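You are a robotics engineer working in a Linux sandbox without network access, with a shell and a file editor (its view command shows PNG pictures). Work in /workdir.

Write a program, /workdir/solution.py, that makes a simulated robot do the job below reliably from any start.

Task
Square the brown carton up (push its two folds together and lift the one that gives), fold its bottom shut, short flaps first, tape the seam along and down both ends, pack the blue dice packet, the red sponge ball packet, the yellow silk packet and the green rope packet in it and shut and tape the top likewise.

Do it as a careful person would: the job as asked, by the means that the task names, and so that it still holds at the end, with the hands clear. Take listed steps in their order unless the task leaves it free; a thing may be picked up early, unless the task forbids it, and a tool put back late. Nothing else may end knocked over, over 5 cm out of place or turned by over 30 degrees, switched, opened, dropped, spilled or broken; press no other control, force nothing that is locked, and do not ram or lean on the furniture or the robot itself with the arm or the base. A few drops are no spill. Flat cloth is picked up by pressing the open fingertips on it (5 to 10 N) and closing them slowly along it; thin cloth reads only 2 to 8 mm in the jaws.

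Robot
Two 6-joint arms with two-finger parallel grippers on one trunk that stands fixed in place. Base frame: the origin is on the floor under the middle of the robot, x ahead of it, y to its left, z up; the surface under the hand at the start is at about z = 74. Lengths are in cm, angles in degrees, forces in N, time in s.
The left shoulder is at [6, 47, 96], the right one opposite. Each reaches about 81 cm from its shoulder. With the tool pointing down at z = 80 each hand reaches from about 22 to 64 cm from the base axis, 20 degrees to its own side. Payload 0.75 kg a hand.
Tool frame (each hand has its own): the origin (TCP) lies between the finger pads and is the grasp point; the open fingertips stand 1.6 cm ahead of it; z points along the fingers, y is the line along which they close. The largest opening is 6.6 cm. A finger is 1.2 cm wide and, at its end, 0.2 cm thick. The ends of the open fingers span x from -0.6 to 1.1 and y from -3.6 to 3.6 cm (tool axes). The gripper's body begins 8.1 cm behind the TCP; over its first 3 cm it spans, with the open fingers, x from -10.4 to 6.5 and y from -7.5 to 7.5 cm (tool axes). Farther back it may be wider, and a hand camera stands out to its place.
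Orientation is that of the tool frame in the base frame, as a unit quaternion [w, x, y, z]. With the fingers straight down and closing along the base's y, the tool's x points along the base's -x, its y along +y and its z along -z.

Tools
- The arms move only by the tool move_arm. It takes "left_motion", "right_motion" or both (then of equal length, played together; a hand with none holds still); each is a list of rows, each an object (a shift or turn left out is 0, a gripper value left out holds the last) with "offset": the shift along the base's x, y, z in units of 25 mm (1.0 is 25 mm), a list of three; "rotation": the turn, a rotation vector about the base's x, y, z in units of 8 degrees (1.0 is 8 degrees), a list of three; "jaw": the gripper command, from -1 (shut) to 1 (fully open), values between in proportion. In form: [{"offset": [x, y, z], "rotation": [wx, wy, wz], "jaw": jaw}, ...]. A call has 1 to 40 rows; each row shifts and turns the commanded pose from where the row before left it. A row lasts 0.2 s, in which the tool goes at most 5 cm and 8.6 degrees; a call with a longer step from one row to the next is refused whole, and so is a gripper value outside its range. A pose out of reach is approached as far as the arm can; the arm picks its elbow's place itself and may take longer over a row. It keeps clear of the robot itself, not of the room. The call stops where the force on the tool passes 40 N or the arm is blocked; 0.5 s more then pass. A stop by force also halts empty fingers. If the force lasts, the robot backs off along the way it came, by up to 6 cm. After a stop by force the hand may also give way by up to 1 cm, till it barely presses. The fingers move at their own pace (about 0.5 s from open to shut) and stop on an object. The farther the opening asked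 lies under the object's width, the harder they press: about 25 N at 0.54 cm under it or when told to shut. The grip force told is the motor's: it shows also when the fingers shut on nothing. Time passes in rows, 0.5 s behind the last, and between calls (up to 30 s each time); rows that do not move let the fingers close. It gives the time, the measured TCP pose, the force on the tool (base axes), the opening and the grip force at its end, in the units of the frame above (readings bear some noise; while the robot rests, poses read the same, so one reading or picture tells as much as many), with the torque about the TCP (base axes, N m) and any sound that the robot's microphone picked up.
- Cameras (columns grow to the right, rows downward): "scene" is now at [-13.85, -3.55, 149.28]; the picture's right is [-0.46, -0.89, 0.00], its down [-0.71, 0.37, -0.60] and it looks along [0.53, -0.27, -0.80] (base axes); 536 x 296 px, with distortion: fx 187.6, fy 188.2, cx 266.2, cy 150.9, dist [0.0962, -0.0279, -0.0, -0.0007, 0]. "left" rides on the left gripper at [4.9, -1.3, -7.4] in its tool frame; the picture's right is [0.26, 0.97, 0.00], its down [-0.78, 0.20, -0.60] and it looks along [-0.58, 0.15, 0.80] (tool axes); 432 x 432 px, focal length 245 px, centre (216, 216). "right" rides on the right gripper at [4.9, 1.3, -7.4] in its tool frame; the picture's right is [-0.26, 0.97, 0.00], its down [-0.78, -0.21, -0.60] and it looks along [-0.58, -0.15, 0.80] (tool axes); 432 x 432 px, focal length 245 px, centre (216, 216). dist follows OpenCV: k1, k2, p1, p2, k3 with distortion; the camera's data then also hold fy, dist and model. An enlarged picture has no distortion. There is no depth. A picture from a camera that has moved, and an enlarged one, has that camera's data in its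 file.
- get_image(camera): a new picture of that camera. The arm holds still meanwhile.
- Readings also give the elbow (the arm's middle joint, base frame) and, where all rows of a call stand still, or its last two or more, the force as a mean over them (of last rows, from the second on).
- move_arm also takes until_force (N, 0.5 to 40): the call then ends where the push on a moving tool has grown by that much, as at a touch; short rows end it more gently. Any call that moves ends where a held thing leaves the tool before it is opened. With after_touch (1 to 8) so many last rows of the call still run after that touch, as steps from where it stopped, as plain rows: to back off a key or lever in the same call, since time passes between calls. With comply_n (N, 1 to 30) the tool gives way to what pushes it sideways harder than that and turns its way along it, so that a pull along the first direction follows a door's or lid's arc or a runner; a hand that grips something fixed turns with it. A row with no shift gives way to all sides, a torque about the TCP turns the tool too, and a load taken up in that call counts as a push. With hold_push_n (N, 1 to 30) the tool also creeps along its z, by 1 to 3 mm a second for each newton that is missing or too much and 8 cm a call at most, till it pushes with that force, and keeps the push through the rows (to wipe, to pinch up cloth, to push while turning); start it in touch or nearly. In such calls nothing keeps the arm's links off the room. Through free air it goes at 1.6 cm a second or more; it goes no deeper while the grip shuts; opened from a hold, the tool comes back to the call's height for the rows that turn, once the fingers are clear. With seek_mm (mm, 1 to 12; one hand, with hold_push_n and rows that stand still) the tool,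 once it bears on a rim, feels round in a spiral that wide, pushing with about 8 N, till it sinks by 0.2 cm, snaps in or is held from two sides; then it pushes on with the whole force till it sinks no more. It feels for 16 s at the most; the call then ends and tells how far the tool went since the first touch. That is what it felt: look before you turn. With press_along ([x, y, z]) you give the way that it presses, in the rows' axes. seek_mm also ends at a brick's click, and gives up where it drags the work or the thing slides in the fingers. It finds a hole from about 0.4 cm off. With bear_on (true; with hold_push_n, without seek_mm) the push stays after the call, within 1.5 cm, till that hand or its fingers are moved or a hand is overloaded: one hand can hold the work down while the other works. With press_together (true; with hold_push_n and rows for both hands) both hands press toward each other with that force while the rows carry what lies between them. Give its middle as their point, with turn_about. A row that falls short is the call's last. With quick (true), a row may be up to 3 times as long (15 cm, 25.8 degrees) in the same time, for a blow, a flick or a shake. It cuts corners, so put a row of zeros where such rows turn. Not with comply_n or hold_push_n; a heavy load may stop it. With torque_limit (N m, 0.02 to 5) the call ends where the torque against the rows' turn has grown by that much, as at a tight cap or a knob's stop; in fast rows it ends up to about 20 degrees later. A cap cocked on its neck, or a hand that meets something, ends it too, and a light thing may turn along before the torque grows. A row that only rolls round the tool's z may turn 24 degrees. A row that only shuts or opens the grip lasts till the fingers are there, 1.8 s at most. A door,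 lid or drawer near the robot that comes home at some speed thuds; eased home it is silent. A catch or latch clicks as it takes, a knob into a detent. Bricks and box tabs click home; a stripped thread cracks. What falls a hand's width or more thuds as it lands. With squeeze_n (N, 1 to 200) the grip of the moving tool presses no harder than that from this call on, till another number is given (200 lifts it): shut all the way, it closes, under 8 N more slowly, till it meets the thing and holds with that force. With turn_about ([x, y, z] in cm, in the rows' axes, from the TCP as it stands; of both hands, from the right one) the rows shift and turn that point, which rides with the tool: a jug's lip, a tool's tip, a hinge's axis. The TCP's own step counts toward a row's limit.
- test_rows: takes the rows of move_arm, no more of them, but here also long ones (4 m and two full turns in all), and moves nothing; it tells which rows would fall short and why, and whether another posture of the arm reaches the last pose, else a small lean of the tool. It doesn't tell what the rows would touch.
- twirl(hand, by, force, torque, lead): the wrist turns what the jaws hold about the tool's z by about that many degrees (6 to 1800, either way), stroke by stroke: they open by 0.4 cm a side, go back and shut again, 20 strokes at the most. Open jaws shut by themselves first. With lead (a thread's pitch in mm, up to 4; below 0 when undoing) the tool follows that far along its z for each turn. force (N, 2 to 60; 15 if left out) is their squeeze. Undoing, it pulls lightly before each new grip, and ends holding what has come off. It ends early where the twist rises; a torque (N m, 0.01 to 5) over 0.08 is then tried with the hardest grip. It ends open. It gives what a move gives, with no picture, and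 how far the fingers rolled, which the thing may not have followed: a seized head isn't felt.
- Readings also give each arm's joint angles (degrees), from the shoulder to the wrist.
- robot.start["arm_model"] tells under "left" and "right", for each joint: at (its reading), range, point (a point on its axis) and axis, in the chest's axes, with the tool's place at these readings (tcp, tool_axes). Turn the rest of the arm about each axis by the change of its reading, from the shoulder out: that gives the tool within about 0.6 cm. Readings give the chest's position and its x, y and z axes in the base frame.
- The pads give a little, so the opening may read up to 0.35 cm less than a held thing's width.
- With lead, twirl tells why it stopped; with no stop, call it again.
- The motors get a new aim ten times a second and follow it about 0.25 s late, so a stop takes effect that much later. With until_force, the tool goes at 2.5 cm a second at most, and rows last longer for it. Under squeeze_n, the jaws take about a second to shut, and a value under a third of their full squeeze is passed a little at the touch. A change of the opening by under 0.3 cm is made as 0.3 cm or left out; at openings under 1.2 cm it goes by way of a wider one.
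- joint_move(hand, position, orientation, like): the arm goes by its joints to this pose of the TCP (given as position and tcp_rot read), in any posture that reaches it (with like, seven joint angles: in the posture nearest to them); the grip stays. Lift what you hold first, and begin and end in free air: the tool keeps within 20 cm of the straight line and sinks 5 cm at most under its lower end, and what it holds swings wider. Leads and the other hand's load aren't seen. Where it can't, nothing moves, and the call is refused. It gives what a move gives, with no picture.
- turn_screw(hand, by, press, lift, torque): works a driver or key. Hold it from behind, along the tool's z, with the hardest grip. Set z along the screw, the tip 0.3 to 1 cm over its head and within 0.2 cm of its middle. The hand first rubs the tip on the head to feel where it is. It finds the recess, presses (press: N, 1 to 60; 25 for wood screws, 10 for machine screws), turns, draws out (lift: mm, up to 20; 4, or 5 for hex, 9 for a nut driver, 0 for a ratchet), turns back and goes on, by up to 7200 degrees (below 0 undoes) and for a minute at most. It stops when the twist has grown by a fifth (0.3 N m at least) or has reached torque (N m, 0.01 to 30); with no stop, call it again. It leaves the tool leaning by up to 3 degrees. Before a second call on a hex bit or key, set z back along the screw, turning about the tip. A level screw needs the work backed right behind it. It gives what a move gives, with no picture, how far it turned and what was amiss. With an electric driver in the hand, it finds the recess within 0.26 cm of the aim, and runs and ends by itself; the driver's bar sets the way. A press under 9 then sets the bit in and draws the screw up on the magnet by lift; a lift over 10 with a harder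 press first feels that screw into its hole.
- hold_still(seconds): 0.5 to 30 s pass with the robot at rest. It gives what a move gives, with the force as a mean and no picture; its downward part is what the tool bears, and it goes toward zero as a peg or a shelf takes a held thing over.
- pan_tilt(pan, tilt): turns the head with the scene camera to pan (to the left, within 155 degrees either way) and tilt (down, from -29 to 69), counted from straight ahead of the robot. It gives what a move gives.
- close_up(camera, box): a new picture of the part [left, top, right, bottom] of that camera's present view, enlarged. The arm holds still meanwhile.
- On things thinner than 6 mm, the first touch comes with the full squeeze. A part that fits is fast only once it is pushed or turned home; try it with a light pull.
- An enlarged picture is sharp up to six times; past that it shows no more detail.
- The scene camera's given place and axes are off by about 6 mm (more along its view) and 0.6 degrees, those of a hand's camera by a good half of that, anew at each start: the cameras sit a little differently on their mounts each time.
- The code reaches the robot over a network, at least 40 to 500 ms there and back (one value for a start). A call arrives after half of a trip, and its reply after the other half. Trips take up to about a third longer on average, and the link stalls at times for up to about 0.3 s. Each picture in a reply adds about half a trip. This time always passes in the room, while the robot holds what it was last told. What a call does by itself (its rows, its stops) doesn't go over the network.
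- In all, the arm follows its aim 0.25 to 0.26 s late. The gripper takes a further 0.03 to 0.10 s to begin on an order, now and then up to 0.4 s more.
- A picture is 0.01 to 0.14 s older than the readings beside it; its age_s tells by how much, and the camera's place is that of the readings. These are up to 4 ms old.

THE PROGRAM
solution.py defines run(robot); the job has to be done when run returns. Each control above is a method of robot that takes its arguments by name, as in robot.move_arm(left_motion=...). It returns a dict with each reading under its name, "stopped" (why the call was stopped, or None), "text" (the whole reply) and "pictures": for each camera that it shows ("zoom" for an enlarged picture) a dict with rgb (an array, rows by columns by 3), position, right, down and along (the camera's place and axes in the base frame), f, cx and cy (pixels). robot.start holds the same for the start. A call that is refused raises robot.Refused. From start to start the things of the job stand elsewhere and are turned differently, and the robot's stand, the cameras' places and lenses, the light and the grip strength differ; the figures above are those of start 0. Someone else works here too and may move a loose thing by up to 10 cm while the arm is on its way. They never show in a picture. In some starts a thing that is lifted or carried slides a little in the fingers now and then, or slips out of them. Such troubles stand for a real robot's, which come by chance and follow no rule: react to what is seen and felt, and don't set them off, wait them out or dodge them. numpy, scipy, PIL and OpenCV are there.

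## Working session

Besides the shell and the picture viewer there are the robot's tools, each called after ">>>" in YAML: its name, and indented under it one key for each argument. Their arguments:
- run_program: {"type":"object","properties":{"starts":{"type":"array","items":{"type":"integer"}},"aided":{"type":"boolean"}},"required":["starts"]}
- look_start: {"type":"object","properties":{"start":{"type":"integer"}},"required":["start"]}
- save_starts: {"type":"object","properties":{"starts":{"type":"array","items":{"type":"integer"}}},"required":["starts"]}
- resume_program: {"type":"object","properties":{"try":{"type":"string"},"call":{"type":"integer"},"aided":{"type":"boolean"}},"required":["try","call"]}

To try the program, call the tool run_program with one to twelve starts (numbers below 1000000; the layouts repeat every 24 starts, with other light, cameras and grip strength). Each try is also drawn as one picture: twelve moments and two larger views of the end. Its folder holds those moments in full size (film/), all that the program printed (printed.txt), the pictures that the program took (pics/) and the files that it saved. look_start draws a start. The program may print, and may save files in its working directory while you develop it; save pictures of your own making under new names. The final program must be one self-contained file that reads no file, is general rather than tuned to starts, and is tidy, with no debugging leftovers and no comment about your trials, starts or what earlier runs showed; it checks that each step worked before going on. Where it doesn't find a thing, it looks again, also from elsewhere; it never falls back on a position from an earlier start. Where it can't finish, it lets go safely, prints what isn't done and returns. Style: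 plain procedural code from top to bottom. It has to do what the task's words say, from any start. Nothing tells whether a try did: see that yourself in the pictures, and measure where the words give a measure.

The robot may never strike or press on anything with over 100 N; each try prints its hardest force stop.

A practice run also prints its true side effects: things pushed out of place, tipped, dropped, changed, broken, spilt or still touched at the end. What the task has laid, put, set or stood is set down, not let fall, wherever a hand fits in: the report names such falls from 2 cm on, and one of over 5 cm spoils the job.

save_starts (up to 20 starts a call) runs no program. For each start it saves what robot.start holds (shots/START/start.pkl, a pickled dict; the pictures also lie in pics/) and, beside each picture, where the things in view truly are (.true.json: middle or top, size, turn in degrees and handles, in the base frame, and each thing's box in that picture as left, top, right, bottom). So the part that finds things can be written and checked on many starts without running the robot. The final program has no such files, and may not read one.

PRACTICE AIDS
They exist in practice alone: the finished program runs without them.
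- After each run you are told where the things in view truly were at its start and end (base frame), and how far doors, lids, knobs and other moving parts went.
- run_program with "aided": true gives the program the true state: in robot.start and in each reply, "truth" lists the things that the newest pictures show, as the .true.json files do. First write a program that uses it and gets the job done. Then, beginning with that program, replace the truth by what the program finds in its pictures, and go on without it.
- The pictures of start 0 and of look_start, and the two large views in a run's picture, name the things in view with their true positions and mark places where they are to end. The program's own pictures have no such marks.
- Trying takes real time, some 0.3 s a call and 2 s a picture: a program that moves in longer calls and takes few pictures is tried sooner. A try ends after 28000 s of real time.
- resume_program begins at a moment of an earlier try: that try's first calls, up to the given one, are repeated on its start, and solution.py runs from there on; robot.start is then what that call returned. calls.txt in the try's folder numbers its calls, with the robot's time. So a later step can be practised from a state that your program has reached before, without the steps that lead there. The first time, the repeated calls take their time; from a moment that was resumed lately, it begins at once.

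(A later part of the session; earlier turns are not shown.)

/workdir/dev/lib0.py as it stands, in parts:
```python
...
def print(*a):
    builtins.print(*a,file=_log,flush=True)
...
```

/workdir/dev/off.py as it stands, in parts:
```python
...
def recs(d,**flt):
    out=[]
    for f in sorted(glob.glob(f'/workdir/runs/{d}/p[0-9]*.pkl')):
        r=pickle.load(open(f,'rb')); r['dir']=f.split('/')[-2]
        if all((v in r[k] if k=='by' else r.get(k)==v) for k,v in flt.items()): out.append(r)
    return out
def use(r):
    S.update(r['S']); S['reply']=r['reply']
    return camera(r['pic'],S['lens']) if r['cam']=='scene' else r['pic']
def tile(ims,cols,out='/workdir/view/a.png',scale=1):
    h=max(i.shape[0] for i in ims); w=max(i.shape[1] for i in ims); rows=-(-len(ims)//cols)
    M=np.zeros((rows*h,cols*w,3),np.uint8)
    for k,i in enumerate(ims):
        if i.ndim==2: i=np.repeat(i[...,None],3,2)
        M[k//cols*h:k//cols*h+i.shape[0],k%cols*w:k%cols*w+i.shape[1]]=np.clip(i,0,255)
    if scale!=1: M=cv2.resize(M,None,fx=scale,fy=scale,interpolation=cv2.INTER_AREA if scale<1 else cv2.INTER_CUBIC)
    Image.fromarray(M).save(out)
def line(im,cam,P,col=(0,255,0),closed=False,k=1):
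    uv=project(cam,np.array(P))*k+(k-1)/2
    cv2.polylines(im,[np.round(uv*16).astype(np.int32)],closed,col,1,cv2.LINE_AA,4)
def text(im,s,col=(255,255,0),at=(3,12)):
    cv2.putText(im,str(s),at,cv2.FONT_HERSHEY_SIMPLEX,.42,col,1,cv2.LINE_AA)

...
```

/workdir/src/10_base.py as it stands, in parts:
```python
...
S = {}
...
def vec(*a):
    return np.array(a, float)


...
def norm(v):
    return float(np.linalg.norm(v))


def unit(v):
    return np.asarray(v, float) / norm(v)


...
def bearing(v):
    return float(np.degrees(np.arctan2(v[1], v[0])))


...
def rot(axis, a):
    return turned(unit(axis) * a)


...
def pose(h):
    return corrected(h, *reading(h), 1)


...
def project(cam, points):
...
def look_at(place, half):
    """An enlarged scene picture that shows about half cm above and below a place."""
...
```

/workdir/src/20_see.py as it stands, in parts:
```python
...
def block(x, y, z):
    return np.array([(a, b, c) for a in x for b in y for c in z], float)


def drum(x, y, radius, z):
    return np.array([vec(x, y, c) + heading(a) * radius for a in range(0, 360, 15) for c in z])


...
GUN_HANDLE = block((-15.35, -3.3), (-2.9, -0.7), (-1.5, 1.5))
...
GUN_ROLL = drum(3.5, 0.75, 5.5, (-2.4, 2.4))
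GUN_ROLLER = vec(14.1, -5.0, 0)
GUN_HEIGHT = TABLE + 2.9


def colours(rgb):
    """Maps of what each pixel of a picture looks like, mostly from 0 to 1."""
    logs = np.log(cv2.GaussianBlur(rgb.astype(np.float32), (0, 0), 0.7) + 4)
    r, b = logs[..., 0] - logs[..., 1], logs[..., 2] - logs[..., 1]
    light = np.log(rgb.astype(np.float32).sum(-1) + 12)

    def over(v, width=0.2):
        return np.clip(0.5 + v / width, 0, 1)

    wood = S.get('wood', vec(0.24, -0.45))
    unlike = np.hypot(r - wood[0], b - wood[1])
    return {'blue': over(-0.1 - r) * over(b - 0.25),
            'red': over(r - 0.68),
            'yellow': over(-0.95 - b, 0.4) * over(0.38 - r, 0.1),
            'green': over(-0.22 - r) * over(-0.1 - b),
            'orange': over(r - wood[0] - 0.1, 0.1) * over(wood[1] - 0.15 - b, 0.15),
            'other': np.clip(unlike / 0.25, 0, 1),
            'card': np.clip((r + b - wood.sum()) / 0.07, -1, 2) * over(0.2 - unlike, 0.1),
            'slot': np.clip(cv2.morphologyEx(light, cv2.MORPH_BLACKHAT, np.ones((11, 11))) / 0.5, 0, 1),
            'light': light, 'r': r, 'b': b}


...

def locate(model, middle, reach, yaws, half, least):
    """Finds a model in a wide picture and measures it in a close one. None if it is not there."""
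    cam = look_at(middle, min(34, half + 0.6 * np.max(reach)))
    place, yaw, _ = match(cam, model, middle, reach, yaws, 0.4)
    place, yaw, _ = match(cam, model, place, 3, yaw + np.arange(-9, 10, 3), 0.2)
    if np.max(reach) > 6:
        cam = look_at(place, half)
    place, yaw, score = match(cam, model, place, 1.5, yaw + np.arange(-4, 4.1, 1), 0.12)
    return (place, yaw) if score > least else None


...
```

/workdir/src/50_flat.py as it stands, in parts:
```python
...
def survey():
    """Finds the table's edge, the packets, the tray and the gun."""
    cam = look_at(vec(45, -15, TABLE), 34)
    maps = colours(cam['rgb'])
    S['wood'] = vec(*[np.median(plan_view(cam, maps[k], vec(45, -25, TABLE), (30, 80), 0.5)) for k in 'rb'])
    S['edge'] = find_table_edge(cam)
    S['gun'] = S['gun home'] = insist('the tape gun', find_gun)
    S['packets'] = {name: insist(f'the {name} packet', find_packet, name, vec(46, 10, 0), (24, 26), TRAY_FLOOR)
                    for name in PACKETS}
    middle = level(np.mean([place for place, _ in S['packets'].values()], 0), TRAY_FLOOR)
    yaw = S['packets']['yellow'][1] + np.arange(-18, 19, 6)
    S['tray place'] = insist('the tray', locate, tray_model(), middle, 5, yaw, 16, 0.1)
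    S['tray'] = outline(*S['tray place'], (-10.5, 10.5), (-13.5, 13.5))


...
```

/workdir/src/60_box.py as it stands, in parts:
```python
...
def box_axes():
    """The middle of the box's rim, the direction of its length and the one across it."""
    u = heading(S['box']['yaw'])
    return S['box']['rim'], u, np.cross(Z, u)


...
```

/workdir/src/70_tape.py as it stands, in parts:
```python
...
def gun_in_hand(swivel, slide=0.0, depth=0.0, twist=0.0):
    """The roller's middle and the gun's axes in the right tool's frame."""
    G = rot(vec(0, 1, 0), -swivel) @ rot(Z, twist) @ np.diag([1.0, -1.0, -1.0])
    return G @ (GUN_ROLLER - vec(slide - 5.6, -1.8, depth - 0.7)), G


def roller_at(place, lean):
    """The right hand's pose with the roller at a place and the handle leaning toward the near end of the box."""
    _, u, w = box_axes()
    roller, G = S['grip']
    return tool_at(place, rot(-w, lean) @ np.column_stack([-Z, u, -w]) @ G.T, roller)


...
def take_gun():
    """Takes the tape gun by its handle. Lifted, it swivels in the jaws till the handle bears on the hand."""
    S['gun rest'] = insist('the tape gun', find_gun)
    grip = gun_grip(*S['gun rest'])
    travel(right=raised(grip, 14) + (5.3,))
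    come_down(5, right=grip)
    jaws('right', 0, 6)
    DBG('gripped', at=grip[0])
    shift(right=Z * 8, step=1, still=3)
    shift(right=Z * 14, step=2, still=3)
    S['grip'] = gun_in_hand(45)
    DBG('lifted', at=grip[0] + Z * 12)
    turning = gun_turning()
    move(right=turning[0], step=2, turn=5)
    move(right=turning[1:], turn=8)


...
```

```bash
cd /workdir; python3 - <<'E'
exec(open('/workdir/dev/off.py').read())
R=recs('086*')
r=R[-1]
for k,v in r['T'].items(): print(k,{a:b for a,b in v.items() if a not in('name','box')})
print([ (x['n'],x['by'][1]) for x in R])
E
cat runs/086*/printed.txt | tail -20; ls runs/086*/
```

```text
blue dice packet {'centre': [42.5, -20.5, 76.1], 'size': [8.5, 4.2, 2.8], 'yaw': -17.0, 'tilt': 0, 'foot_top_z': [74.7, 77.5]}
brown carton inside {'top': [38.5, -14.8, 74.8], 'size': [20.8, 13.8], 'yaw': 164.0}
red sponge ball packet {'centre': [34.1, -10.7, 76.6], 'size': [7.8, 4.6, 3.8], 'yaw': 160.0, 'tilt': 0, 'foot_top_z': [74.7, 78.5]}
yellow silk packet {'centre': [43.1, -13.9, 75.9], 'size': [11.0, 3.6, 2.4], 'yaw': -20.0, 'tilt': 0, 'foot_top_z': [74.7, 77.1]}
green rope packet {'centre': [32.8, -17.4, 76.4], 'size': [9.5, 4.0, 3.4], 'yaw': 158.0, 'tilt': 0, 'foot_top_z': [74.7, 78.1]}
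red tape gun {'centre': [45.7, -51.6, 76.9], 'size': [30.7, 12.5, 5.8], 'yaw': 14.0, 'tilt': 0, 'foot_top_z': [74.0, 79.8], 'handles': [[37.1, -55.5, 76.9]]}
brown carton left bottom flap {'centre': [45.4, -17.0, 74.5], 'handles': [[43.3, -13.9, 74.5]], 'moves': 'turns', 'axis': [0.28, 0.96, 0.0], 'pivot': [49.1, -18.1, 74.6], 'now': 89.7, 'shut_open': [90.0, 0.0]}
brown carton front bottom flap {'centre': [37.3, -18.6, 74.2], 'handles': [[41.6, -16.8, 74.2]], 'moves': 'turns', 'axis': [0.96, -0.29, 0.0], 'pivot': [36.2, -22.3, 74.2], 'now': 90.0, 'shut_open': [90.0, 0.0]}
red t-shirt {'centre': [59.4, 42.7, 79.0], 'corners': [[49.1, 33.2, 75.9], [68.9, 34.7, 74.8], [71.2, 47.2, 75.4], [50.9, 51.4, 81.4]], 'top_z': 88.5, 'own_corners': [[55.1, 32.8, 74.6], [56.9, 36.0, 74.5], [63.4, 33.0, 77.4], [61.9, 33.0, 74.8]], 'lies_open': 0.12, 'neck': [61.6, 48.5, 82.3]}
washing basket {'centre': [60.0, 43.0, 78.2], 'size': [30.0, 23.0, 8.5], 'yaw': -180.0, 'tilt': 0, 'foot_top_z': [74.0, 82.5]}
brown carton back bottom flap {'centre': [39.5, -11.2, 74.2], 'handles': [[35.2, -13.0, 74.2]], 'moves': 'turns', 'axis': [-0.96, 0.29, 0.0], 'pivot': [40.5, -7.5, 74.2], 'now': 90.0, 'shut_open': [90.0, 0.0]}
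stock tray {'centre': [48.5, 13.8, 74.6], 'size': [21.0, 27.0, 1.3], 'yaw': 1.0, 'tilt': 0, 'foot_top_z': [74.0, 75.3]}
brown carton left top flap {'centre': [45.4, -17.0, 83.9], 'handles': [[42.6, -16.2, 84.0]], 'moves': 'turns', 'axis': [-0.28, -0.96, 0.0], 'pivot': [49.1, -18.1, 83.9], 'now': 89.7, 'shut_open': [90.0, 0.0]}
brown carton front top flap {'centre': [37.3, -18.6, 84.3], 'handles': [[38.2, -15.8, 84.3]], 'moves': 'turns', 'axis': [-0.96, 0.29, 0.0], 'pivot': [36.2, -22.3, 84.3], 'now': 90.0, 'shut_open': [90.0, 0.0]}
brown carton back top flap {'centre': [39.5, -11.2, 84.3], 'handles': [[38.6, -14.1, 84.3]], 'moves': 'turns', 'axis': [0.96, -0.29, 0.0], 'pivot': [40.5, -7.5, 84.3], 'now': 90.0, 'shut_open': [90.0, 0.0]}
brown carton left wall {'centre': [49.1, -18.1, 79.2], 'moves': 'turns', 'axis': [0.0, 0.0, -1.0], 'pivot': [51.0, -10.9, 79.2], 'now': 89.7, 'shut_open': [90.0, 0.0]}
brown carton back wall {'centre': [40.5, -7.5, 79.2], 'moves': 'turns', 'axis': [0.0, 0.0, -1.0], 'pivot': [29.9, -4.6, 79.2], 'now': 90.3, 'shut_open': [90.0, 0.0]}
brown carton {'centre': [36.2, -22.3, 79.2], 'size': [22.0, 10.1, 0.4], 'yaw': 163.0, 'tilt': 90, 'foot_top_z': [74.2, 84.3]}
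carton leaflet {'centre': [74.7, -12.8, 87.3], 'size': [42.0, 19.3, 26.5], 'yaw': -89.0, 'tilt': 0, 'foot_top_z': [74.0, 100.5]}
brown carton right bottom flap {'centre': [31.3, -12.8, 74.5], 'handles': [[33.5, -16.0, 74.5]], 'moves': 'turns', 'axis': [-0.28, -0.96, 0.0], 'pivot': [27.7, -11.7, 74.6], 'now': 89.7, 'shut_open': [90.0, 0.0]}
brown carton right wall {'centre': [27.7, -11.7, 79.2], 'moves': 'turns', 'axis': [0.0, 0.0, -1.0], 'pivot': [25.7, -19.0, 79.2], 'now': 89.7, 'shut_open': [90.0, 0.0]}
brown carton right top flap {'centre': [31.3, -12.8, 83.9], 'handles': [[34.2, -13.6, 84.0]], 'moves': 'turns', 'axis': [0.28, 0.96, 0.0], 'pivot': [27.7, -11.7, 83.9], 'now': 89.7, 'shut_open': [90.0, 0.0]}
[(905, 'call'), (906, 'call'), (917, 'call'), (919, 'call'), (921, 'call'), (927, 'call'), (929, 'call'), (931, 'call'), (933, 'call'), (934, 'call'), (936, 'call'), (938, 'call'), (940, 'call'), (942, 'call'), (944, 'call'), (946, 'call'), (948, 'call'), (949, 'call'), (951, 'call'), (953, 'call'), (962, 'call'), (964, 'call'), (966, 'call'), (968, 'call'), (970, 'call'), (972, 'call'), (973, 'call'), (975, 'call'), (977, 'call'), (979, 'call'), (981, 'call'), (983, 'call'), (985, 'call'), (987, 'call'), (989, 'call'), (990, 'call'), (992, 'call'), (994, 'call'), (996, 'call'), (998, 'call'), (999, 'call'), (1002, 'call'), (1008, 'call'), (1020, 'call')]
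calls.txt
ck_back2.pkl
ck_end.pkl
ck_tape2.pkl
film
film.png
log.txt
p0905.pkl
p0906.pkl
p0917.pkl
p0919.pkl
p0921.pkl
p0927.pkl
p0929.pkl
p0931.pkl
p0933.pkl
p0934.pkl
p0936.pkl
p0938.pkl
p0940.pkl
p0942.pkl
p0944.pkl
p0946.pkl
p0948.pkl
p0949.pkl
p0951.pkl
p0953.pkl
p0962.pkl
p0964.pkl
p0966.pkl
p0968.pkl
p0970.pkl
p0972.pkl
p0973.pkl
p0975.pkl
p0977.pkl
p0979.pkl
p0981.pkl
p0983.pkl
p0985.pkl
p0987.pkl
p0989.pkl
p0990.pkl
p0992.pkl
p0994.pkl
p0996.pkl
p0998.pkl
p0999.pkl
p1002.pkl
p1008.pkl
p1020.pkl
pics
printed.txt
solution.py
```

```bash
cd /workdir; python3 - <<'E'
exec(open('/workdir/dev/off.py').read())
for run,a,b in (('086*',926,973),('080*',361,408)):
  for r in recs(run):
    if not a<=r['n']<=b or 'red tape gun' not in r['seen']: continue
    use(r); rim,u,w=box_axes(); B=np.column_stack([u,w,Z])
    g=r['T']['red tape gun']; G=vec(*g['centre']); d=unit(G-vec(*g['handles'][0]))
    p,R=pose('right')
    print(r['n'],'d',d@B,'wlean %.1f'%np.degrees(np.arcsin(d@w)),'tool y',R[:,1]@B,'tilt %.1f yaw %.1f'%(np.degrees(np.arcsin(R[2,1])),np.degrees(np.arcsin(R[:,1]@u))),g['yaw'],g['tilt'],g['foot_top_z'], 'boxyaw',S['box']['yaw'])
E
```

```text
927 d [ 0.28 -0.05 -0.96] wlean -2.7 tool y [-1.   -0.01 -0.06] tilt -3.5 yaw -86.4 -53.0 85 [76.0, 108.1] boxyaw -17.0
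929 d [ 0.29 -0.04 -0.96] wlean -2.5 tool y [-1.   -0.01 -0.07] tilt -4.1 yaw -85.9 -50.0 85 [76.8, 109.0] boxyaw -17.0
931 d [ 0.31 -0.05 -0.95] wlean -2.7 tool y [-0.99 -0.02 -0.1 ] tilt -5.8 yaw -84.1 -43.0 85 [77.3, 109.8] boxyaw -17.0
933 d [ 0.37 -0.04 -0.93] wlean -2.4 tool y [-0.99 -0.02 -0.12] tilt -7.2 yaw -82.7 -38.0 85 [77.6, 110.4] boxyaw -17.0
934 d [ 0.37 -0.04 -0.93] wlean -2.4 tool y [-0.99 -0.02 -0.12] tilt -7.2 yaw -82.7 -38.0 85 [77.6, 110.4] boxyaw -17.0
936 d [ 0.38 -0.05 -0.92] wlean -2.9 tool y [-0.99 -0.04 -0.15] tilt -8.4 yaw -81.3 -38.0 84 [78.3, 111.3] boxyaw -17.0
938 d [ 0.39 -0.06 -0.92] wlean -3.2 tool y [-0.99 -0.04 -0.15] tilt -8.6 yaw -81.0 -38.0 84 [79.8, 112.9] boxyaw -17.0
940 d [ 0.39 -0.07 -0.92] wlean -3.8 tool y [-0.99 -0.05 -0.15] tilt -8.8 yaw -80.8 -39.0 83 [81.2, 114.3] boxyaw -17.0
942 d [ 0.41 -0.07 -0.91] wlean -4.2 tool y [-0.98 -0.03 -0.17] tilt -9.9 yaw -79.9 -41.0 81 [83.6, 116.8] boxyaw -17.0
944 d [ 0.37 -0.09 -0.93] wlean -4.9 tool y [-0.99 -0.01 -0.15] tilt -8.4 yaw -81.6 -48.0 82 [84.0, 116.9] boxyaw -17.0
946 d [ 0.37 -0.1  -0.92] wlean -5.5 tool y [-0.99 -0.01 -0.15] tilt -8.8 yaw -81.2 -48.0 82 [84.0, 116.9] boxyaw -17.0
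948 d [ 0.39 -0.09 -0.92] wlean -5.1 tool y [-0.99 -0.01 -0.17] tilt -9.7 yaw -80.3 -47.0 81 [84.2, 117.2] boxyaw -17.0
949 d [ 0.39 -0.09 -0.92] wlean -5.1 tool y [-0.99 -0.01 -0.17] tilt -9.7 yaw -80.3 -47.0 81 [84.2, 117.2] boxyaw -17.0
951 d [ 0.42 -0.07 -0.91] wlean -4.0 tool y [-0.98 -0.01 -0.2 ] tilt -11.5 yaw -78.5 -40.0 82 [83.9, 117.2] boxyaw -17.0
953 d [ 0.42 -0.07 -0.91] wlean -4.0 tool y [-0.98 -0.02 -0.21] tilt -12.1 yaw -77.9 -38.0 82 [83.9, 117.2] boxyaw -17.0
962 d [ 0.42 -0.06 -0.91] wlean -3.5 tool y [-0.98 -0.01 -0.2 ] tilt -11.7 yaw -78.2 -39.0 82 [84.0, 117.2] boxyaw -17.0
964 d [ 0.43 -0.07 -0.9 ] wlean -3.8 tool y [-0.98 -0.02 -0.22] tilt -12.6 yaw -77.4 -37.0 82 [83.9, 117.2] boxyaw -17.0
966 d [ 0.43 -0.07 -0.9 ] wlean -3.9 tool y [-0.97 -0.01 -0.22] tilt -12.8 yaw -77.1 -37.0 82 [83.9, 117.3] boxyaw -17.0
968 d [ 0.44 -0.06 -0.9 ] wlean -3.7 tool y [-0.98 -0.01 -0.22] tilt -12.8 yaw -77.2 -37.0 82 [83.9, 117.3] boxyaw -17.0
970 d [ 0.43 -0.07 -0.9 ] wlean -3.8 tool y [-0.98 -0.02 -0.22] tilt -12.6 yaw -77.4 -37.0 82 [83.9, 117.2] boxyaw -17.0
972 d [ 0.41 -0.08 -0.91] wlean -4.8 tool y [-0.98 -0.01 -0.21] tilt -11.8 yaw -78.2 -42.0 82 [83.5, 116.7] boxyaw -17.0
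973 d [ 0.4  -0.09 -0.91] wlean -5.0 tool y [-0.98 -0.01 -0.21] tilt -11.8 yaw -78.2 -43.0 82 [83.3, 116.5] boxyaw -17.0
362 d [ 0.29 -0.03 -0.96] wlean -1.8 tool y [-0.99  0.   -0.13] tilt -7.2 yaw -82.8 -37.0 87 [83.4, 115.6] boxyaw -15.0
364 d [ 0.3  -0.04 -0.95] wlean -2.2 tool y [-0.99  0.01 -0.14] tilt -8.0 yaw -81.9 -34.0 87 [84.3, 116.5] boxyaw -15.0
366 d [ 0.34 -0.04 -0.94] wlean -2.3 tool y [-0.99  0.01 -0.17] tilt -9.5 yaw -80.5 -31.0 87 [84.7, 117.3] boxyaw -15.0
368 d [ 0.39 -0.04 -0.92] wlean -2.1 tool y [-0.98  0.01 -0.19] tilt -10.8 yaw -79.2 -28.0 87 [84.7, 117.6] boxyaw -15.0
369 d [ 0.39 -0.04 -0.92] wlean -2.1 tool y [-0.98  0.01 -0.19] tilt -10.8 yaw -79.2 -28.0 87 [84.7, 117.6] boxyaw -15.0
371 d [ 0.39 -0.04 -0.92] wlean -2.1 tool y [-0.98 -0.   -0.2 ] tilt -11.5 yaw -78.5 -29.0 86 [85.4, 118.4] boxyaw -15.0
373 d [ 0.4  -0.04 -0.91] wlean -2.5 tool y [-0.98 -0.   -0.2 ] tilt -11.6 yaw -78.4 -28.0 86 [87.2, 120.2] boxyaw -15.0
375 d [ 0.4  -0.03 -0.92] wlean -2.0 tool y [-0.98 -0.   -0.2 ] tilt -11.6 yaw -78.3 -28.0 86 [88.6, 121.7] boxyaw -15.0
377 d [ 0.43 -0.03 -0.9 ] wlean -1.7 tool y [-0.97  0.01 -0.23] tilt -13.1 yaw -76.9 -24.0 87 [91.0, 124.1] boxyaw -15.0
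379 d [ 0.44 -0.04 -0.9 ] wlean -2.1 tool y [-0.97  0.01 -0.23] tilt -13.4 yaw -76.6 -24.0 87 [91.0, 124.1] boxyaw -15.0
381 d [ 0.43 -0.03 -0.9 ] wlean -1.5 tool y [-0.97  0.   -0.23] tilt -13.3 yaw -76.7 -23.0 87 [91.6, 124.7] boxyaw -15.0
383 d [ 0.44 -0.02 -0.9 ] wlean -1.3 tool y [-0.97  0.01 -0.24] tilt -14.1 yaw -75.9 -23.0 87 [91.6, 124.8] boxyaw -15.0
384 d [ 0.44 -0.02 -0.9 ] wlean -1.3 tool y [-0.97  0.01 -0.24] tilt -14.1 yaw -75.9 -23.0 87 [91.6, 124.8] boxyaw -15.0
386 d [ 0.48 -0.02 -0.88] wlean -0.9 tool y [-0.96  0.   -0.29] tilt -16.6 yaw -73.4 -19.0 88 [91.6, 124.8] boxyaw -15.0
388 d [ 0.47 -0.   -0.88] wlean -0.3 tool y [-0.96  0.   -0.29] tilt -16.7 yaw -73.3 -18.0 88 [91.6, 124.8] boxyaw -15.0
397 d [ 0.48 -0.01 -0.88] wlean -0.7 tool y [-0.96  0.01 -0.28] tilt -16.5 yaw -73.5 -18.0 88 [91.6, 124.8] boxyaw -15.0
399 d [ 0.5  -0.01 -0.87] wlean -0.6 tool y [-0.95  0.   -0.3 ] tilt -17.7 yaw -72.3 -17.0 88 [91.5, 124.8] boxyaw -15.0
401 d [ 0.49  0.   -0.87] wlean 0.0 tool y [-0.95  0.   -0.3 ] tilt -17.6 yaw -72.4 -17.0 88 [91.5, 124.8] boxyaw -15.0
403 d [ 0.49  0.   -0.87] wlean 0.0 tool y [-0.95  0.   -0.3 ] tilt -17.4 yaw -72.6 -17.0 88 [91.5, 124.8] boxyaw -15.0
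405 d [ 0.49  0.   -0.87] wlean 0.0 tool y [-0.95  0.01 -0.3 ] tilt -17.7 yaw -72.3 -17.0 88 [91.5, 124.8] boxyaw -15.0
407 d [ 0.49  0.   -0.87] wlean 0.0 tool y [-0.95  0.01 -0.3 ] tilt -17.7 yaw -72.3 -17.0 88 [91.5, 124.8] boxyaw -15.0
408 d [ 0.49  0.   -0.87] wlean 0.0 tool y [-0.95  0.01 -0.3 ] tilt -17.7 yaw -72.3 -17.0 88 [91.5, 124.8] boxyaw -15.0
```

```bash
cd /workdir; python3 - <<'E'
exec(open('/workdir/dev/off.py').read())
ims=[]
for run,ns in (('086*',(940,942,944,948,951,953)),('080*',(375,377,379,383,386,388))):
  for r in recs(run):
    if r['n'] in ns:
        cam=use(r); rim,u,w=box_axes(); c=project(cam,rim+u*9+Z*2).astype(int)
        im=r['pic']['rgb']; 
        x0=max(0,c[0]-70); y0=max(0,c[1]-70)
        cr=cv2.resize(im[y0:y0+140,x0:x0+140],None,fx=2.2,fy=2.2,interpolation=cv2.INTER_CUBIC); text(cr,f"{run} {r['n']}"); ims.append(cr)
print(im.shape)
tile(ims,6)
E
```

```text
(294, 536, 3)
```

View /workdir/view/a.png

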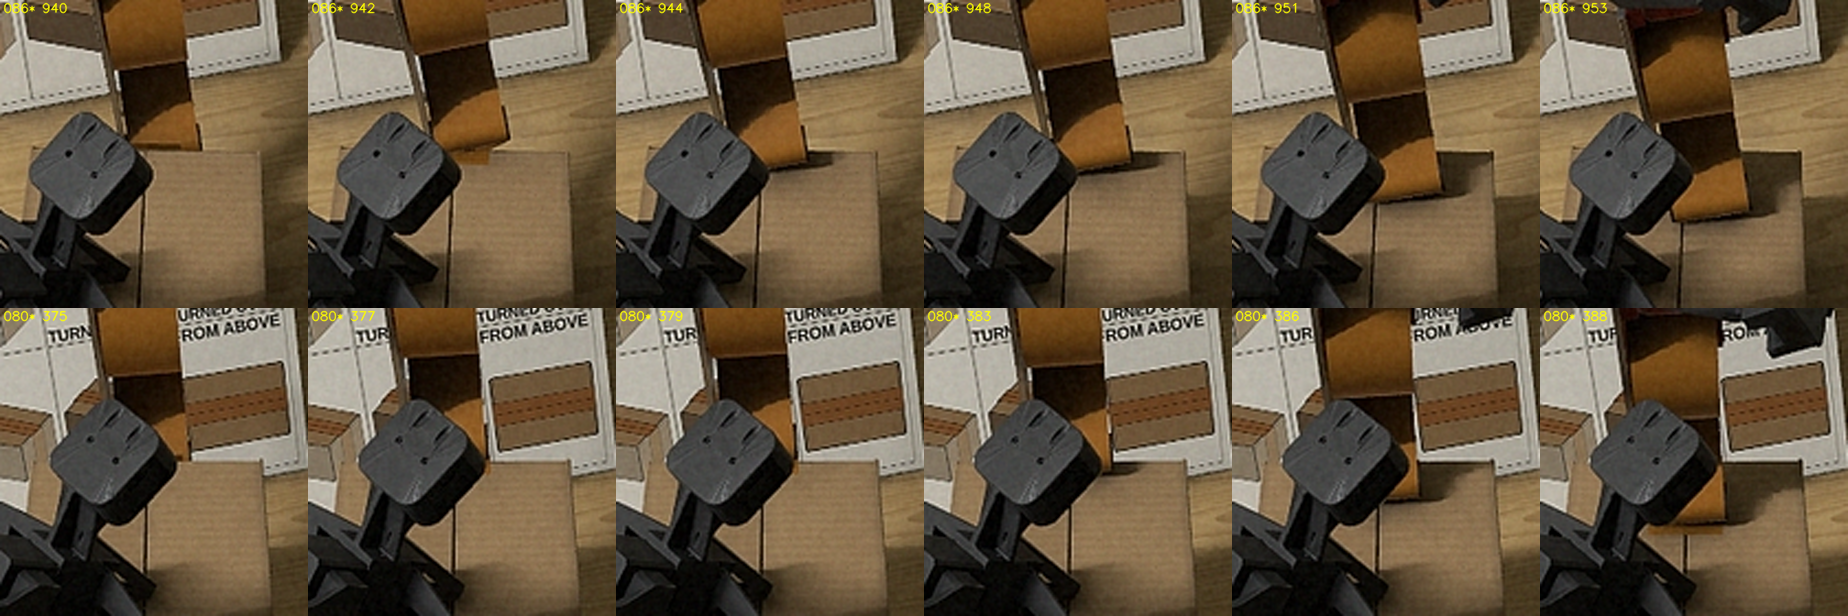

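```bash
cd /workdir; python3 - <<'E'
exec(open('/workdir/dev/off.py').read())
ims=[]
for run,ns in (('086*',(919,921,953)),('080*',(354,356,388))):
  for r in recs(run):
    if r['n'] in ns:
        cam=use(r); im=cv2.resize(r['pic']['rgb'],None,fx=1.2,fy=1.2,interpolation=cv2.INTER_CUBIC); text(im,f"{run} {r['n']} f={cam['f']:.0f}"); ims.append(im)
tile(ims,3)
E
```

```text
(no output)
```

View /workdir/view/a.png

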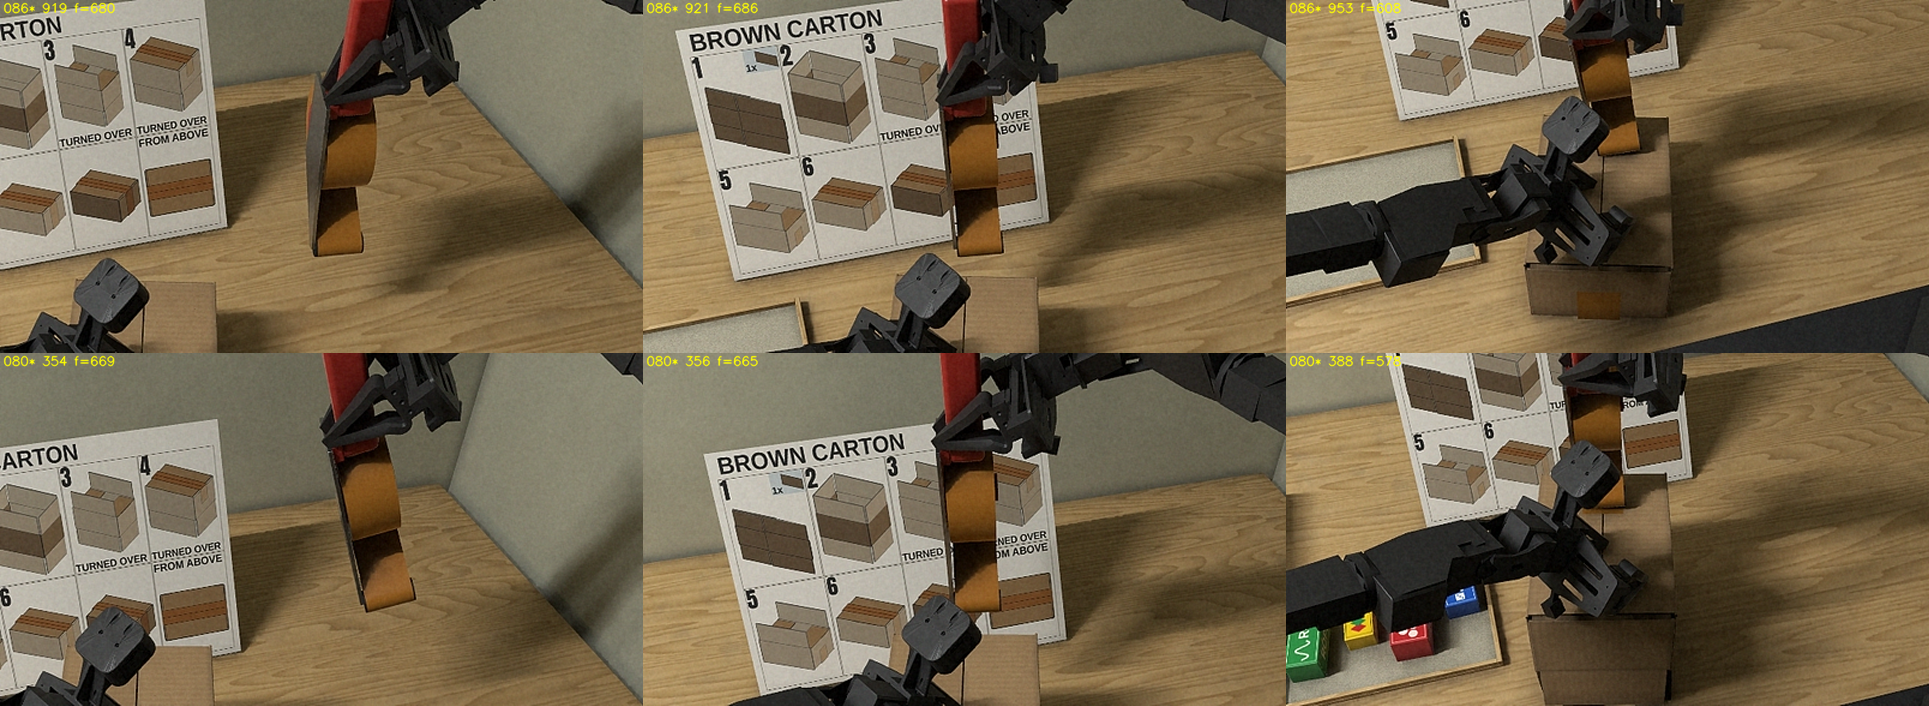

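```bash
cd /workdir; python3 - <<'E'
exec(open('/workdir/dev/off.py').read())
ims=[]
for run,ns in (('086*',(919,921,953)),('080*',(354,388))):
  for r in recs(run):
    if r['n'] in ns:
        cam=use(r); m=colours(cam['rgb']); 
        im=np.dstack([m['red'],m['orange']*(1-m['red']),np.clip(m['card'],0,1)*0.6])*255
        ims.append(im.astype(np.uint8))
print(S['wood'])
r=[r for r in recs('086*') if r['n']==919][0]; cam=use(r); m=colours(cam['rgb'])
for y in (130,170,195): print(y,m['r'][y,255:320:4],m['b'][y,255:320:4],sep='\n')
im=cv2.resize(cam['rgb'][20:230,220:390],None,fx=1.4,fy=1.4,interpolation=cv2.INTER_CUBIC); ims.append(im)
tile(ims,3)
E
```

```text
[ 0.21 -0.36]
130
[0.13 0.1  0.1  0.11 0.43 0.45 0.46 0.41 0.46 0.46 0.46 0.43 0.47 0.44 0.43 0.2  0.2 ]
[-0.27 -0.17 -0.14 -0.19 -0.84 -1.07 -1.   -0.94 -1.04 -1.01 -1.09 -0.99 -1.05 -1.06 -0.96 -0.41 -0.41]
170
[0.16 0.13 0.17 0.71 0.4  0.57 0.52 0.52 0.46 0.44 0.47 0.2  0.21 0.2  0.21 0.19 0.2 ]
[-0.33 -0.21 -0.33 -0.43 -0.73 -1.05 -0.96 -1.21 -1.04 -1.02 -1.04 -0.38 -0.42 -0.41 -0.39 -0.41 -0.47]
195
[0.21 0.16 0.23 0.61 0.41 0.45 0.44 0.44 0.42 0.44 0.45 0.4  0.16 0.18 0.2  0.2  0.2 ]
[-0.42 -0.3  -0.44 -1.26 -0.88 -1.   -0.99 -0.94 -0.94 -1.   -0.96 -0.76 -0.33 -0.4  -0.39 -0.43 -0.43]
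```

View /workdir/view/a.png

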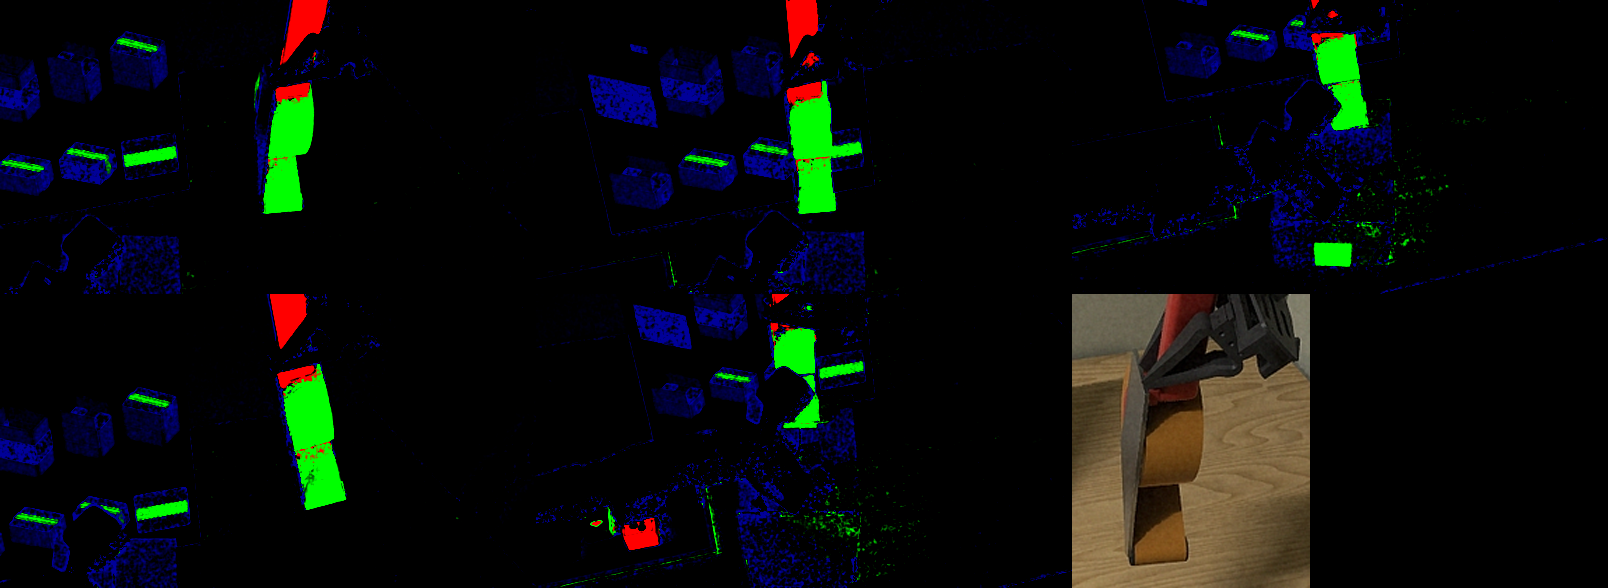

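```bash
cd /workdir; cat >> dev/off.py <<'E'

def tgun(r):
    g = r['T']['red tape gun']; G = vec(*g['centre']); d = G - vec(*g['handles'][0]); y = -pose('right')[1][:, 1]
    n = unit(np.cross(d, y)); gx = rot(n, -np.degrees(np.arctan2(1.8, 9.3))) @ unit(d); gy = np.cross(n, gx)
    return G, np.column_stack([gx, gy, n])
E
python3 - <<'E'
exec(open('/workdir/dev/off.py').read())
ims=[]
for run,ns in (('086*',(919,921,989)),('080*',(354,356))):
  for r in recs(run):
    if r['n'] in ns:
        cam=use(r); G,A=tgun(r); k=3
        im=cv2.resize(cam['rgb'],None,fx=k,fy=k,interpolation=cv2.INTER_CUBIC)
        for z in (-2.4,2.4):
            line(im,cam,G+drum(3.5,.75,5.5,(z,))@A.T,(0,255,0),True,k)
            line(im,cam,G+drum(14.1,-5,1.25,(z,))@A.T,(0,255,255),True,k)
        H=G+GUN_HANDLE@A.T
        for a,b in ((0,4),(1,5),(2,6),(3,7),(4,5),(6,7),(4,6),(5,7)): line(im,cam,H[[a,b]],(255,255,0),False,k)
        c=(project(cam,G)*k).astype(int); x0=max(0,c[0]-190); 
        ims.append(im[:800,x0:x0+380])
tile(ims,5)
E
```

```text
(no output)
```

View /workdir/view/a.png

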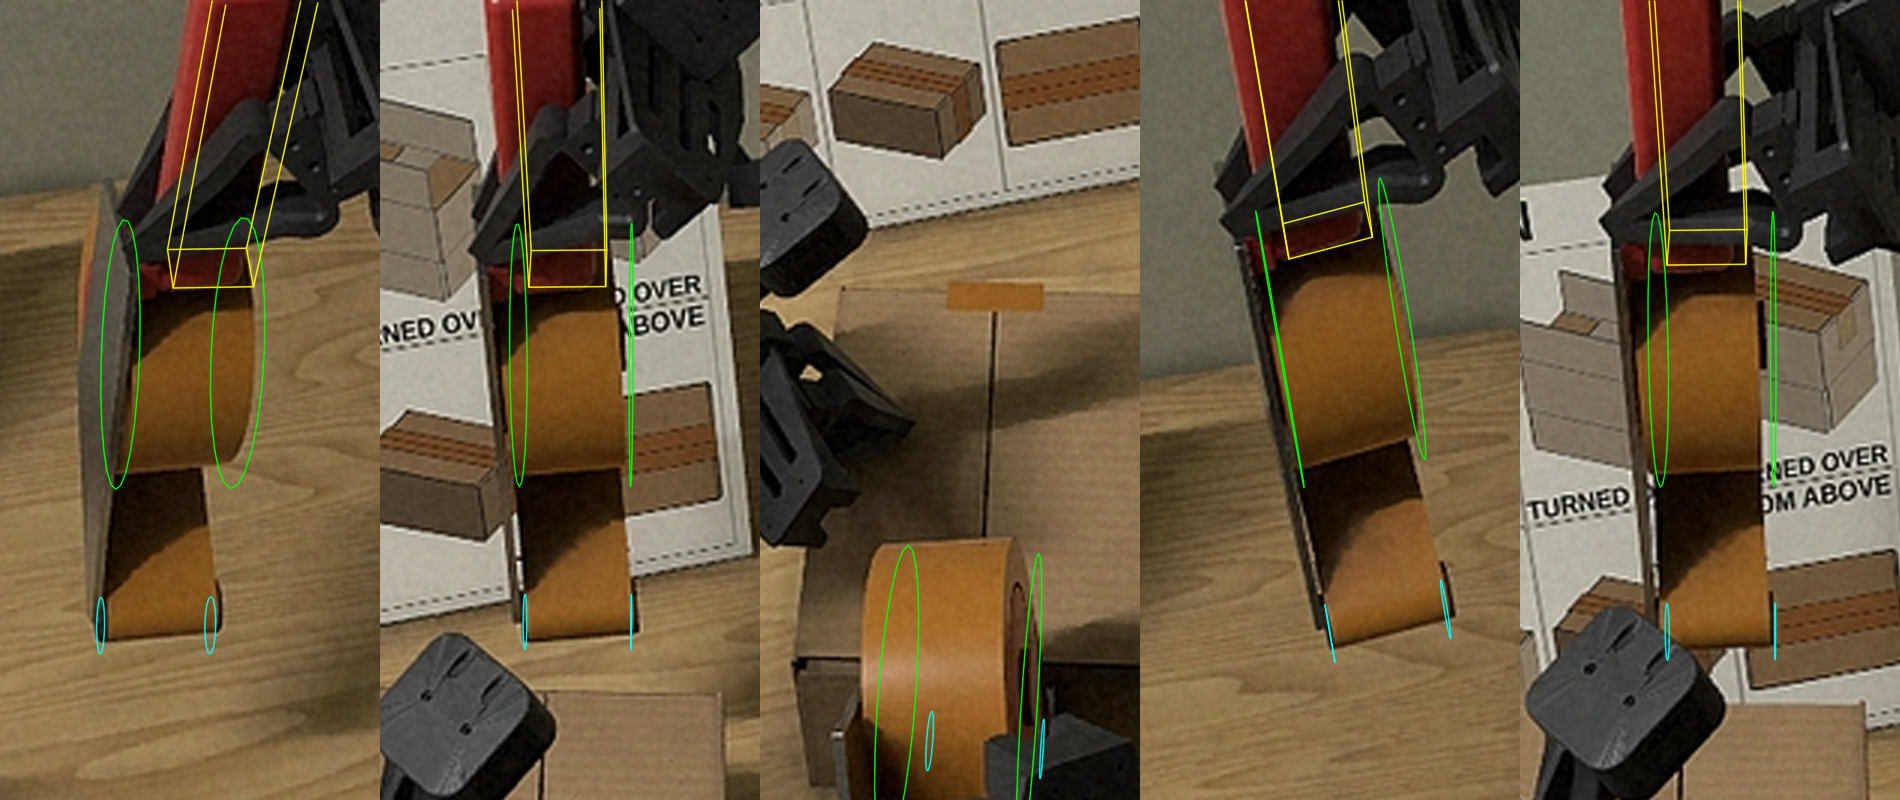

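```bash
cd /workdir; python3 - <<'E'
import re
s=open('src/20_see.py').read()
s=s.replace('''GUN_ROLLER = vec(14.1, -5.0, 0)
''','''GUN_ROLLER = vec(14.1, -5.0, 0)
GUN_TAPE = np.vstack([drum(14.1, -5.0, 1.25, (-2.4, 2.4)), block((7.6,), (4.4,), (-2.4, 2.4))])
''')
s=s.replace('''def locate(model''','''def silhouette(cam, solids):
    """How much of each pixel some convex solids cover."""
    mask = np.zeros(cam['rgb'].shape[:2], np.uint8)
    for solid in solids:
        corners = np.round(project(cam, solid) * 16).astype(np.int32)
        cv2.fillConvexPoly(mask, cv2.convexHull(corners), 255, cv2.LINE_AA, 4)
    return mask.astype(np.float32) / 255


def climb(score, x, steps, rounds=9):
    """Goes uphill from x in random directions, in steps that shrink from round to round."""
    chance, best = np.random.default_rng(0), score(x)
    for size in np.geomspace(1, 0.06, rounds):
        for _ in range(14 * len(x)):
            step = chance.normal(size=len(x)) * steps * size * (chance.random(len(x)) < 0.6)
            for trial in (x + step, x - step):
                value = score(trial)
                if value > best:
                    x, best = trial, value
                    break
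    return x, best


def locate(model''')
open('src/20_see.py','w').write(s)
s=open('src/70_tape.py').read()
s=s.replace('''def roller_at(''','''def measure_gun():
    """Finds how the gun sits in the jaws, from its red handle and its orange tape."""
    p, R = pose('right')
    cam = look_at(p + R @ S['grip'][0] * 0.3, 17)
    maps = colours(cam['rgb'])
    clear = 1 - maps['robot']
    red, orange = (2 * maps['red'] - 1) * clear, (2 * np.maximum(maps['orange'], maps['red']) - 1) * clear
    area = (cam['f'] / norm(p - cam['place'])) ** 2
    loose = vec(20, 1.5, 1, 3)

    def score(x):
        roller, G = gun_in_hand(*x)
        handle, *tape = (p + (roller + (solid - GUN_ROLLER) @ G.T) @ R.T for solid in (GUN_HANDLE, GUN_ROLL, GUN_TAPE))
        fit = (silhouette(cam, [handle]) * red).sum() + (silhouette(cam, tape) * orange).sum()
        return fit / area - 0.5 * norm((x - S['seat']) / loose) ** 2

    first = max((S['seat'] + vec(a, 0, 0, 0) for a in range(-25, 26, 2)), key=score)
    S['seat'], best = climb(score, first, vec(2, 0.7, 0.5, 1.5))
    S['grip'] = gun_in_hand(*S['seat'])
    return best


def roller_at(''')
s=s.replace("    S['grip'] = gun_in_hand(45)\n","    S['seat'] = vec(38, 0, 0, 0)\n    S['grip'] = gun_in_hand(*S['seat'])\n")
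open('src/70_tape.py','w').write(s)
s=open('src/20_see.py').read()
s=s.replace("""            'other':""","""            'robot': over(0.25 - np.hypot(r, b), 0.1) * over(S.get('glow', 5.8) - 0.5 - light),
            'other':""")
s=s.replace("""    S['wood'] =""","XX")
open('src/20_see.py','w').write(s)
E
cat > dev/t1.py <<'E'
exec(open('/workdir/dev/off.py').read())
import time
ims=[]
for run,ns in (('086*',(919,921,933,948,953)),('080*',(354,356,368,383,388))):
  for r in recs(run):
    if r['n'] in ns:
        cam=use(r); look_at=lambda *a:cam
        S['seat']=vec(38,0,0,0); t=time.time(); b=measure_gun(); t=time.time()-t
        p,R=pose('right'); ro,G=S['grip']; A=R@G; O=p+R@ro-A@GUN_ROLLER; g=r['T']['red tape gun']
        rim,u,w=box_axes(); B=np.column_stack([u,w,Z])
        print(r['n'],S['seat'],f'{b:.0f} {t:.1f}s tilt {90-abs(np.degrees(np.arcsin(A[2,2]))):.1f}/{g["tilt"]} yaw {bearing(A[:,0]):.0f}/{g["yaw"]} handle',(vec(*g['handles'][0])-O)@A,'c',(vec(*g['centre'])-O)@A, 'light',np.median(colours(cam['rgb'])['light']))
        k=2.4
        im=cv2.resize(cam['rgb'],None,fx=k,fy=k,interpolation=cv2.INTER_CUBIC)
        for sol in (GUN_HANDLE,GUN_ROLL,GUN_TAPE):
            uv=project(cam,O+sol@A.T)*k+(k-1)/2
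            cv2.polylines(im,[cv2.convexHull(np.round(uv*16).astype(np.int32))],True,(0,255,0),1,cv2.LINE_AA,4)
        c=(project(cam,O)*k).astype(int); x0=max(0,c[0]-95); ims.append(im[:640,x0:x0+190])
tile(ims,10)
E
python3 dev/t1.py
```

```text
919 [41.55 -0.98 -1.09 -5.39] 63 0.3s tilt 84.4/86 yaw -44/-42.0 handle [-9.83 -1.73  0.69] c [-0.34 -0.53  0.25] light 5.7745514
921 [43.18 -0.87 -1.07 -4.68] 75 0.4s tilt 86.5/86 yaw -39/-44.0 handle [-9.65 -1.55  0.72] c [-0.25 -0.22  0.51] light 5.7930136
933 [45.25  5.27 -1.51 -6.46] 16 0.4s tilt 87.6/85 yaw -26/-38.0 handle [-3.63 -1.59  0.13] c [ 5.75 -0.3   0.23] light 5.739793
948 [39.17 -0.63 -0.91 -4.09] 45 0.3s tilt 81.5/81 yaw -49/-47.0 handle [-9.3  -1.55  0.85] c [ 0.06 -0.03  0.36] light 5.7365723
953 [39.93  0.88 -1.3  -1.64] 27 0.3s tilt 83.5/82 yaw -42/-38.0 handle [-7.96 -1.65  0.33] c [ 1.35  0.15 -0.01] light 5.7300997
354 [25.84 -0.91 -0.94 -3.6 ] 89 0.4s tilt 69.9/70 yaw -79/-89.0 handle [-9.73 -1.52  0.55] c [-0.3  -0.45  0.29] light 5.7807436
356 [26.7  -0.83 -0.91 -3.18] 81 0.3s tilt 88.0/87 yaw -26/-34.0 handle [-9.78 -1.25  0.73] c [-0.32 -0.2   0.68] light 5.768321
368 [27.66  3.37 -1.11 -5.41] 14 0.3s tilt 88.3/87 yaw -21/-28.0 handle [-5.62 -1.43  0.48] c [ 3.78 -0.28  0.54] light 5.616771
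383 [27.34  1.7  -0.99 -4.61] 29 0.3s tilt 88.5/87 yaw -20/-23.0 handle [-7.29 -1.47  0.59] c [ 2.11 -0.21  0.54] light 5.638355
388 [25.47  0.01 -0.81  0.12] 10 0.3s tilt 87.9/88 yaw -23/-18.0 handle [-8.94 -1.67  0.78] c [0.29 0.24 0.47] light 5.613128
```

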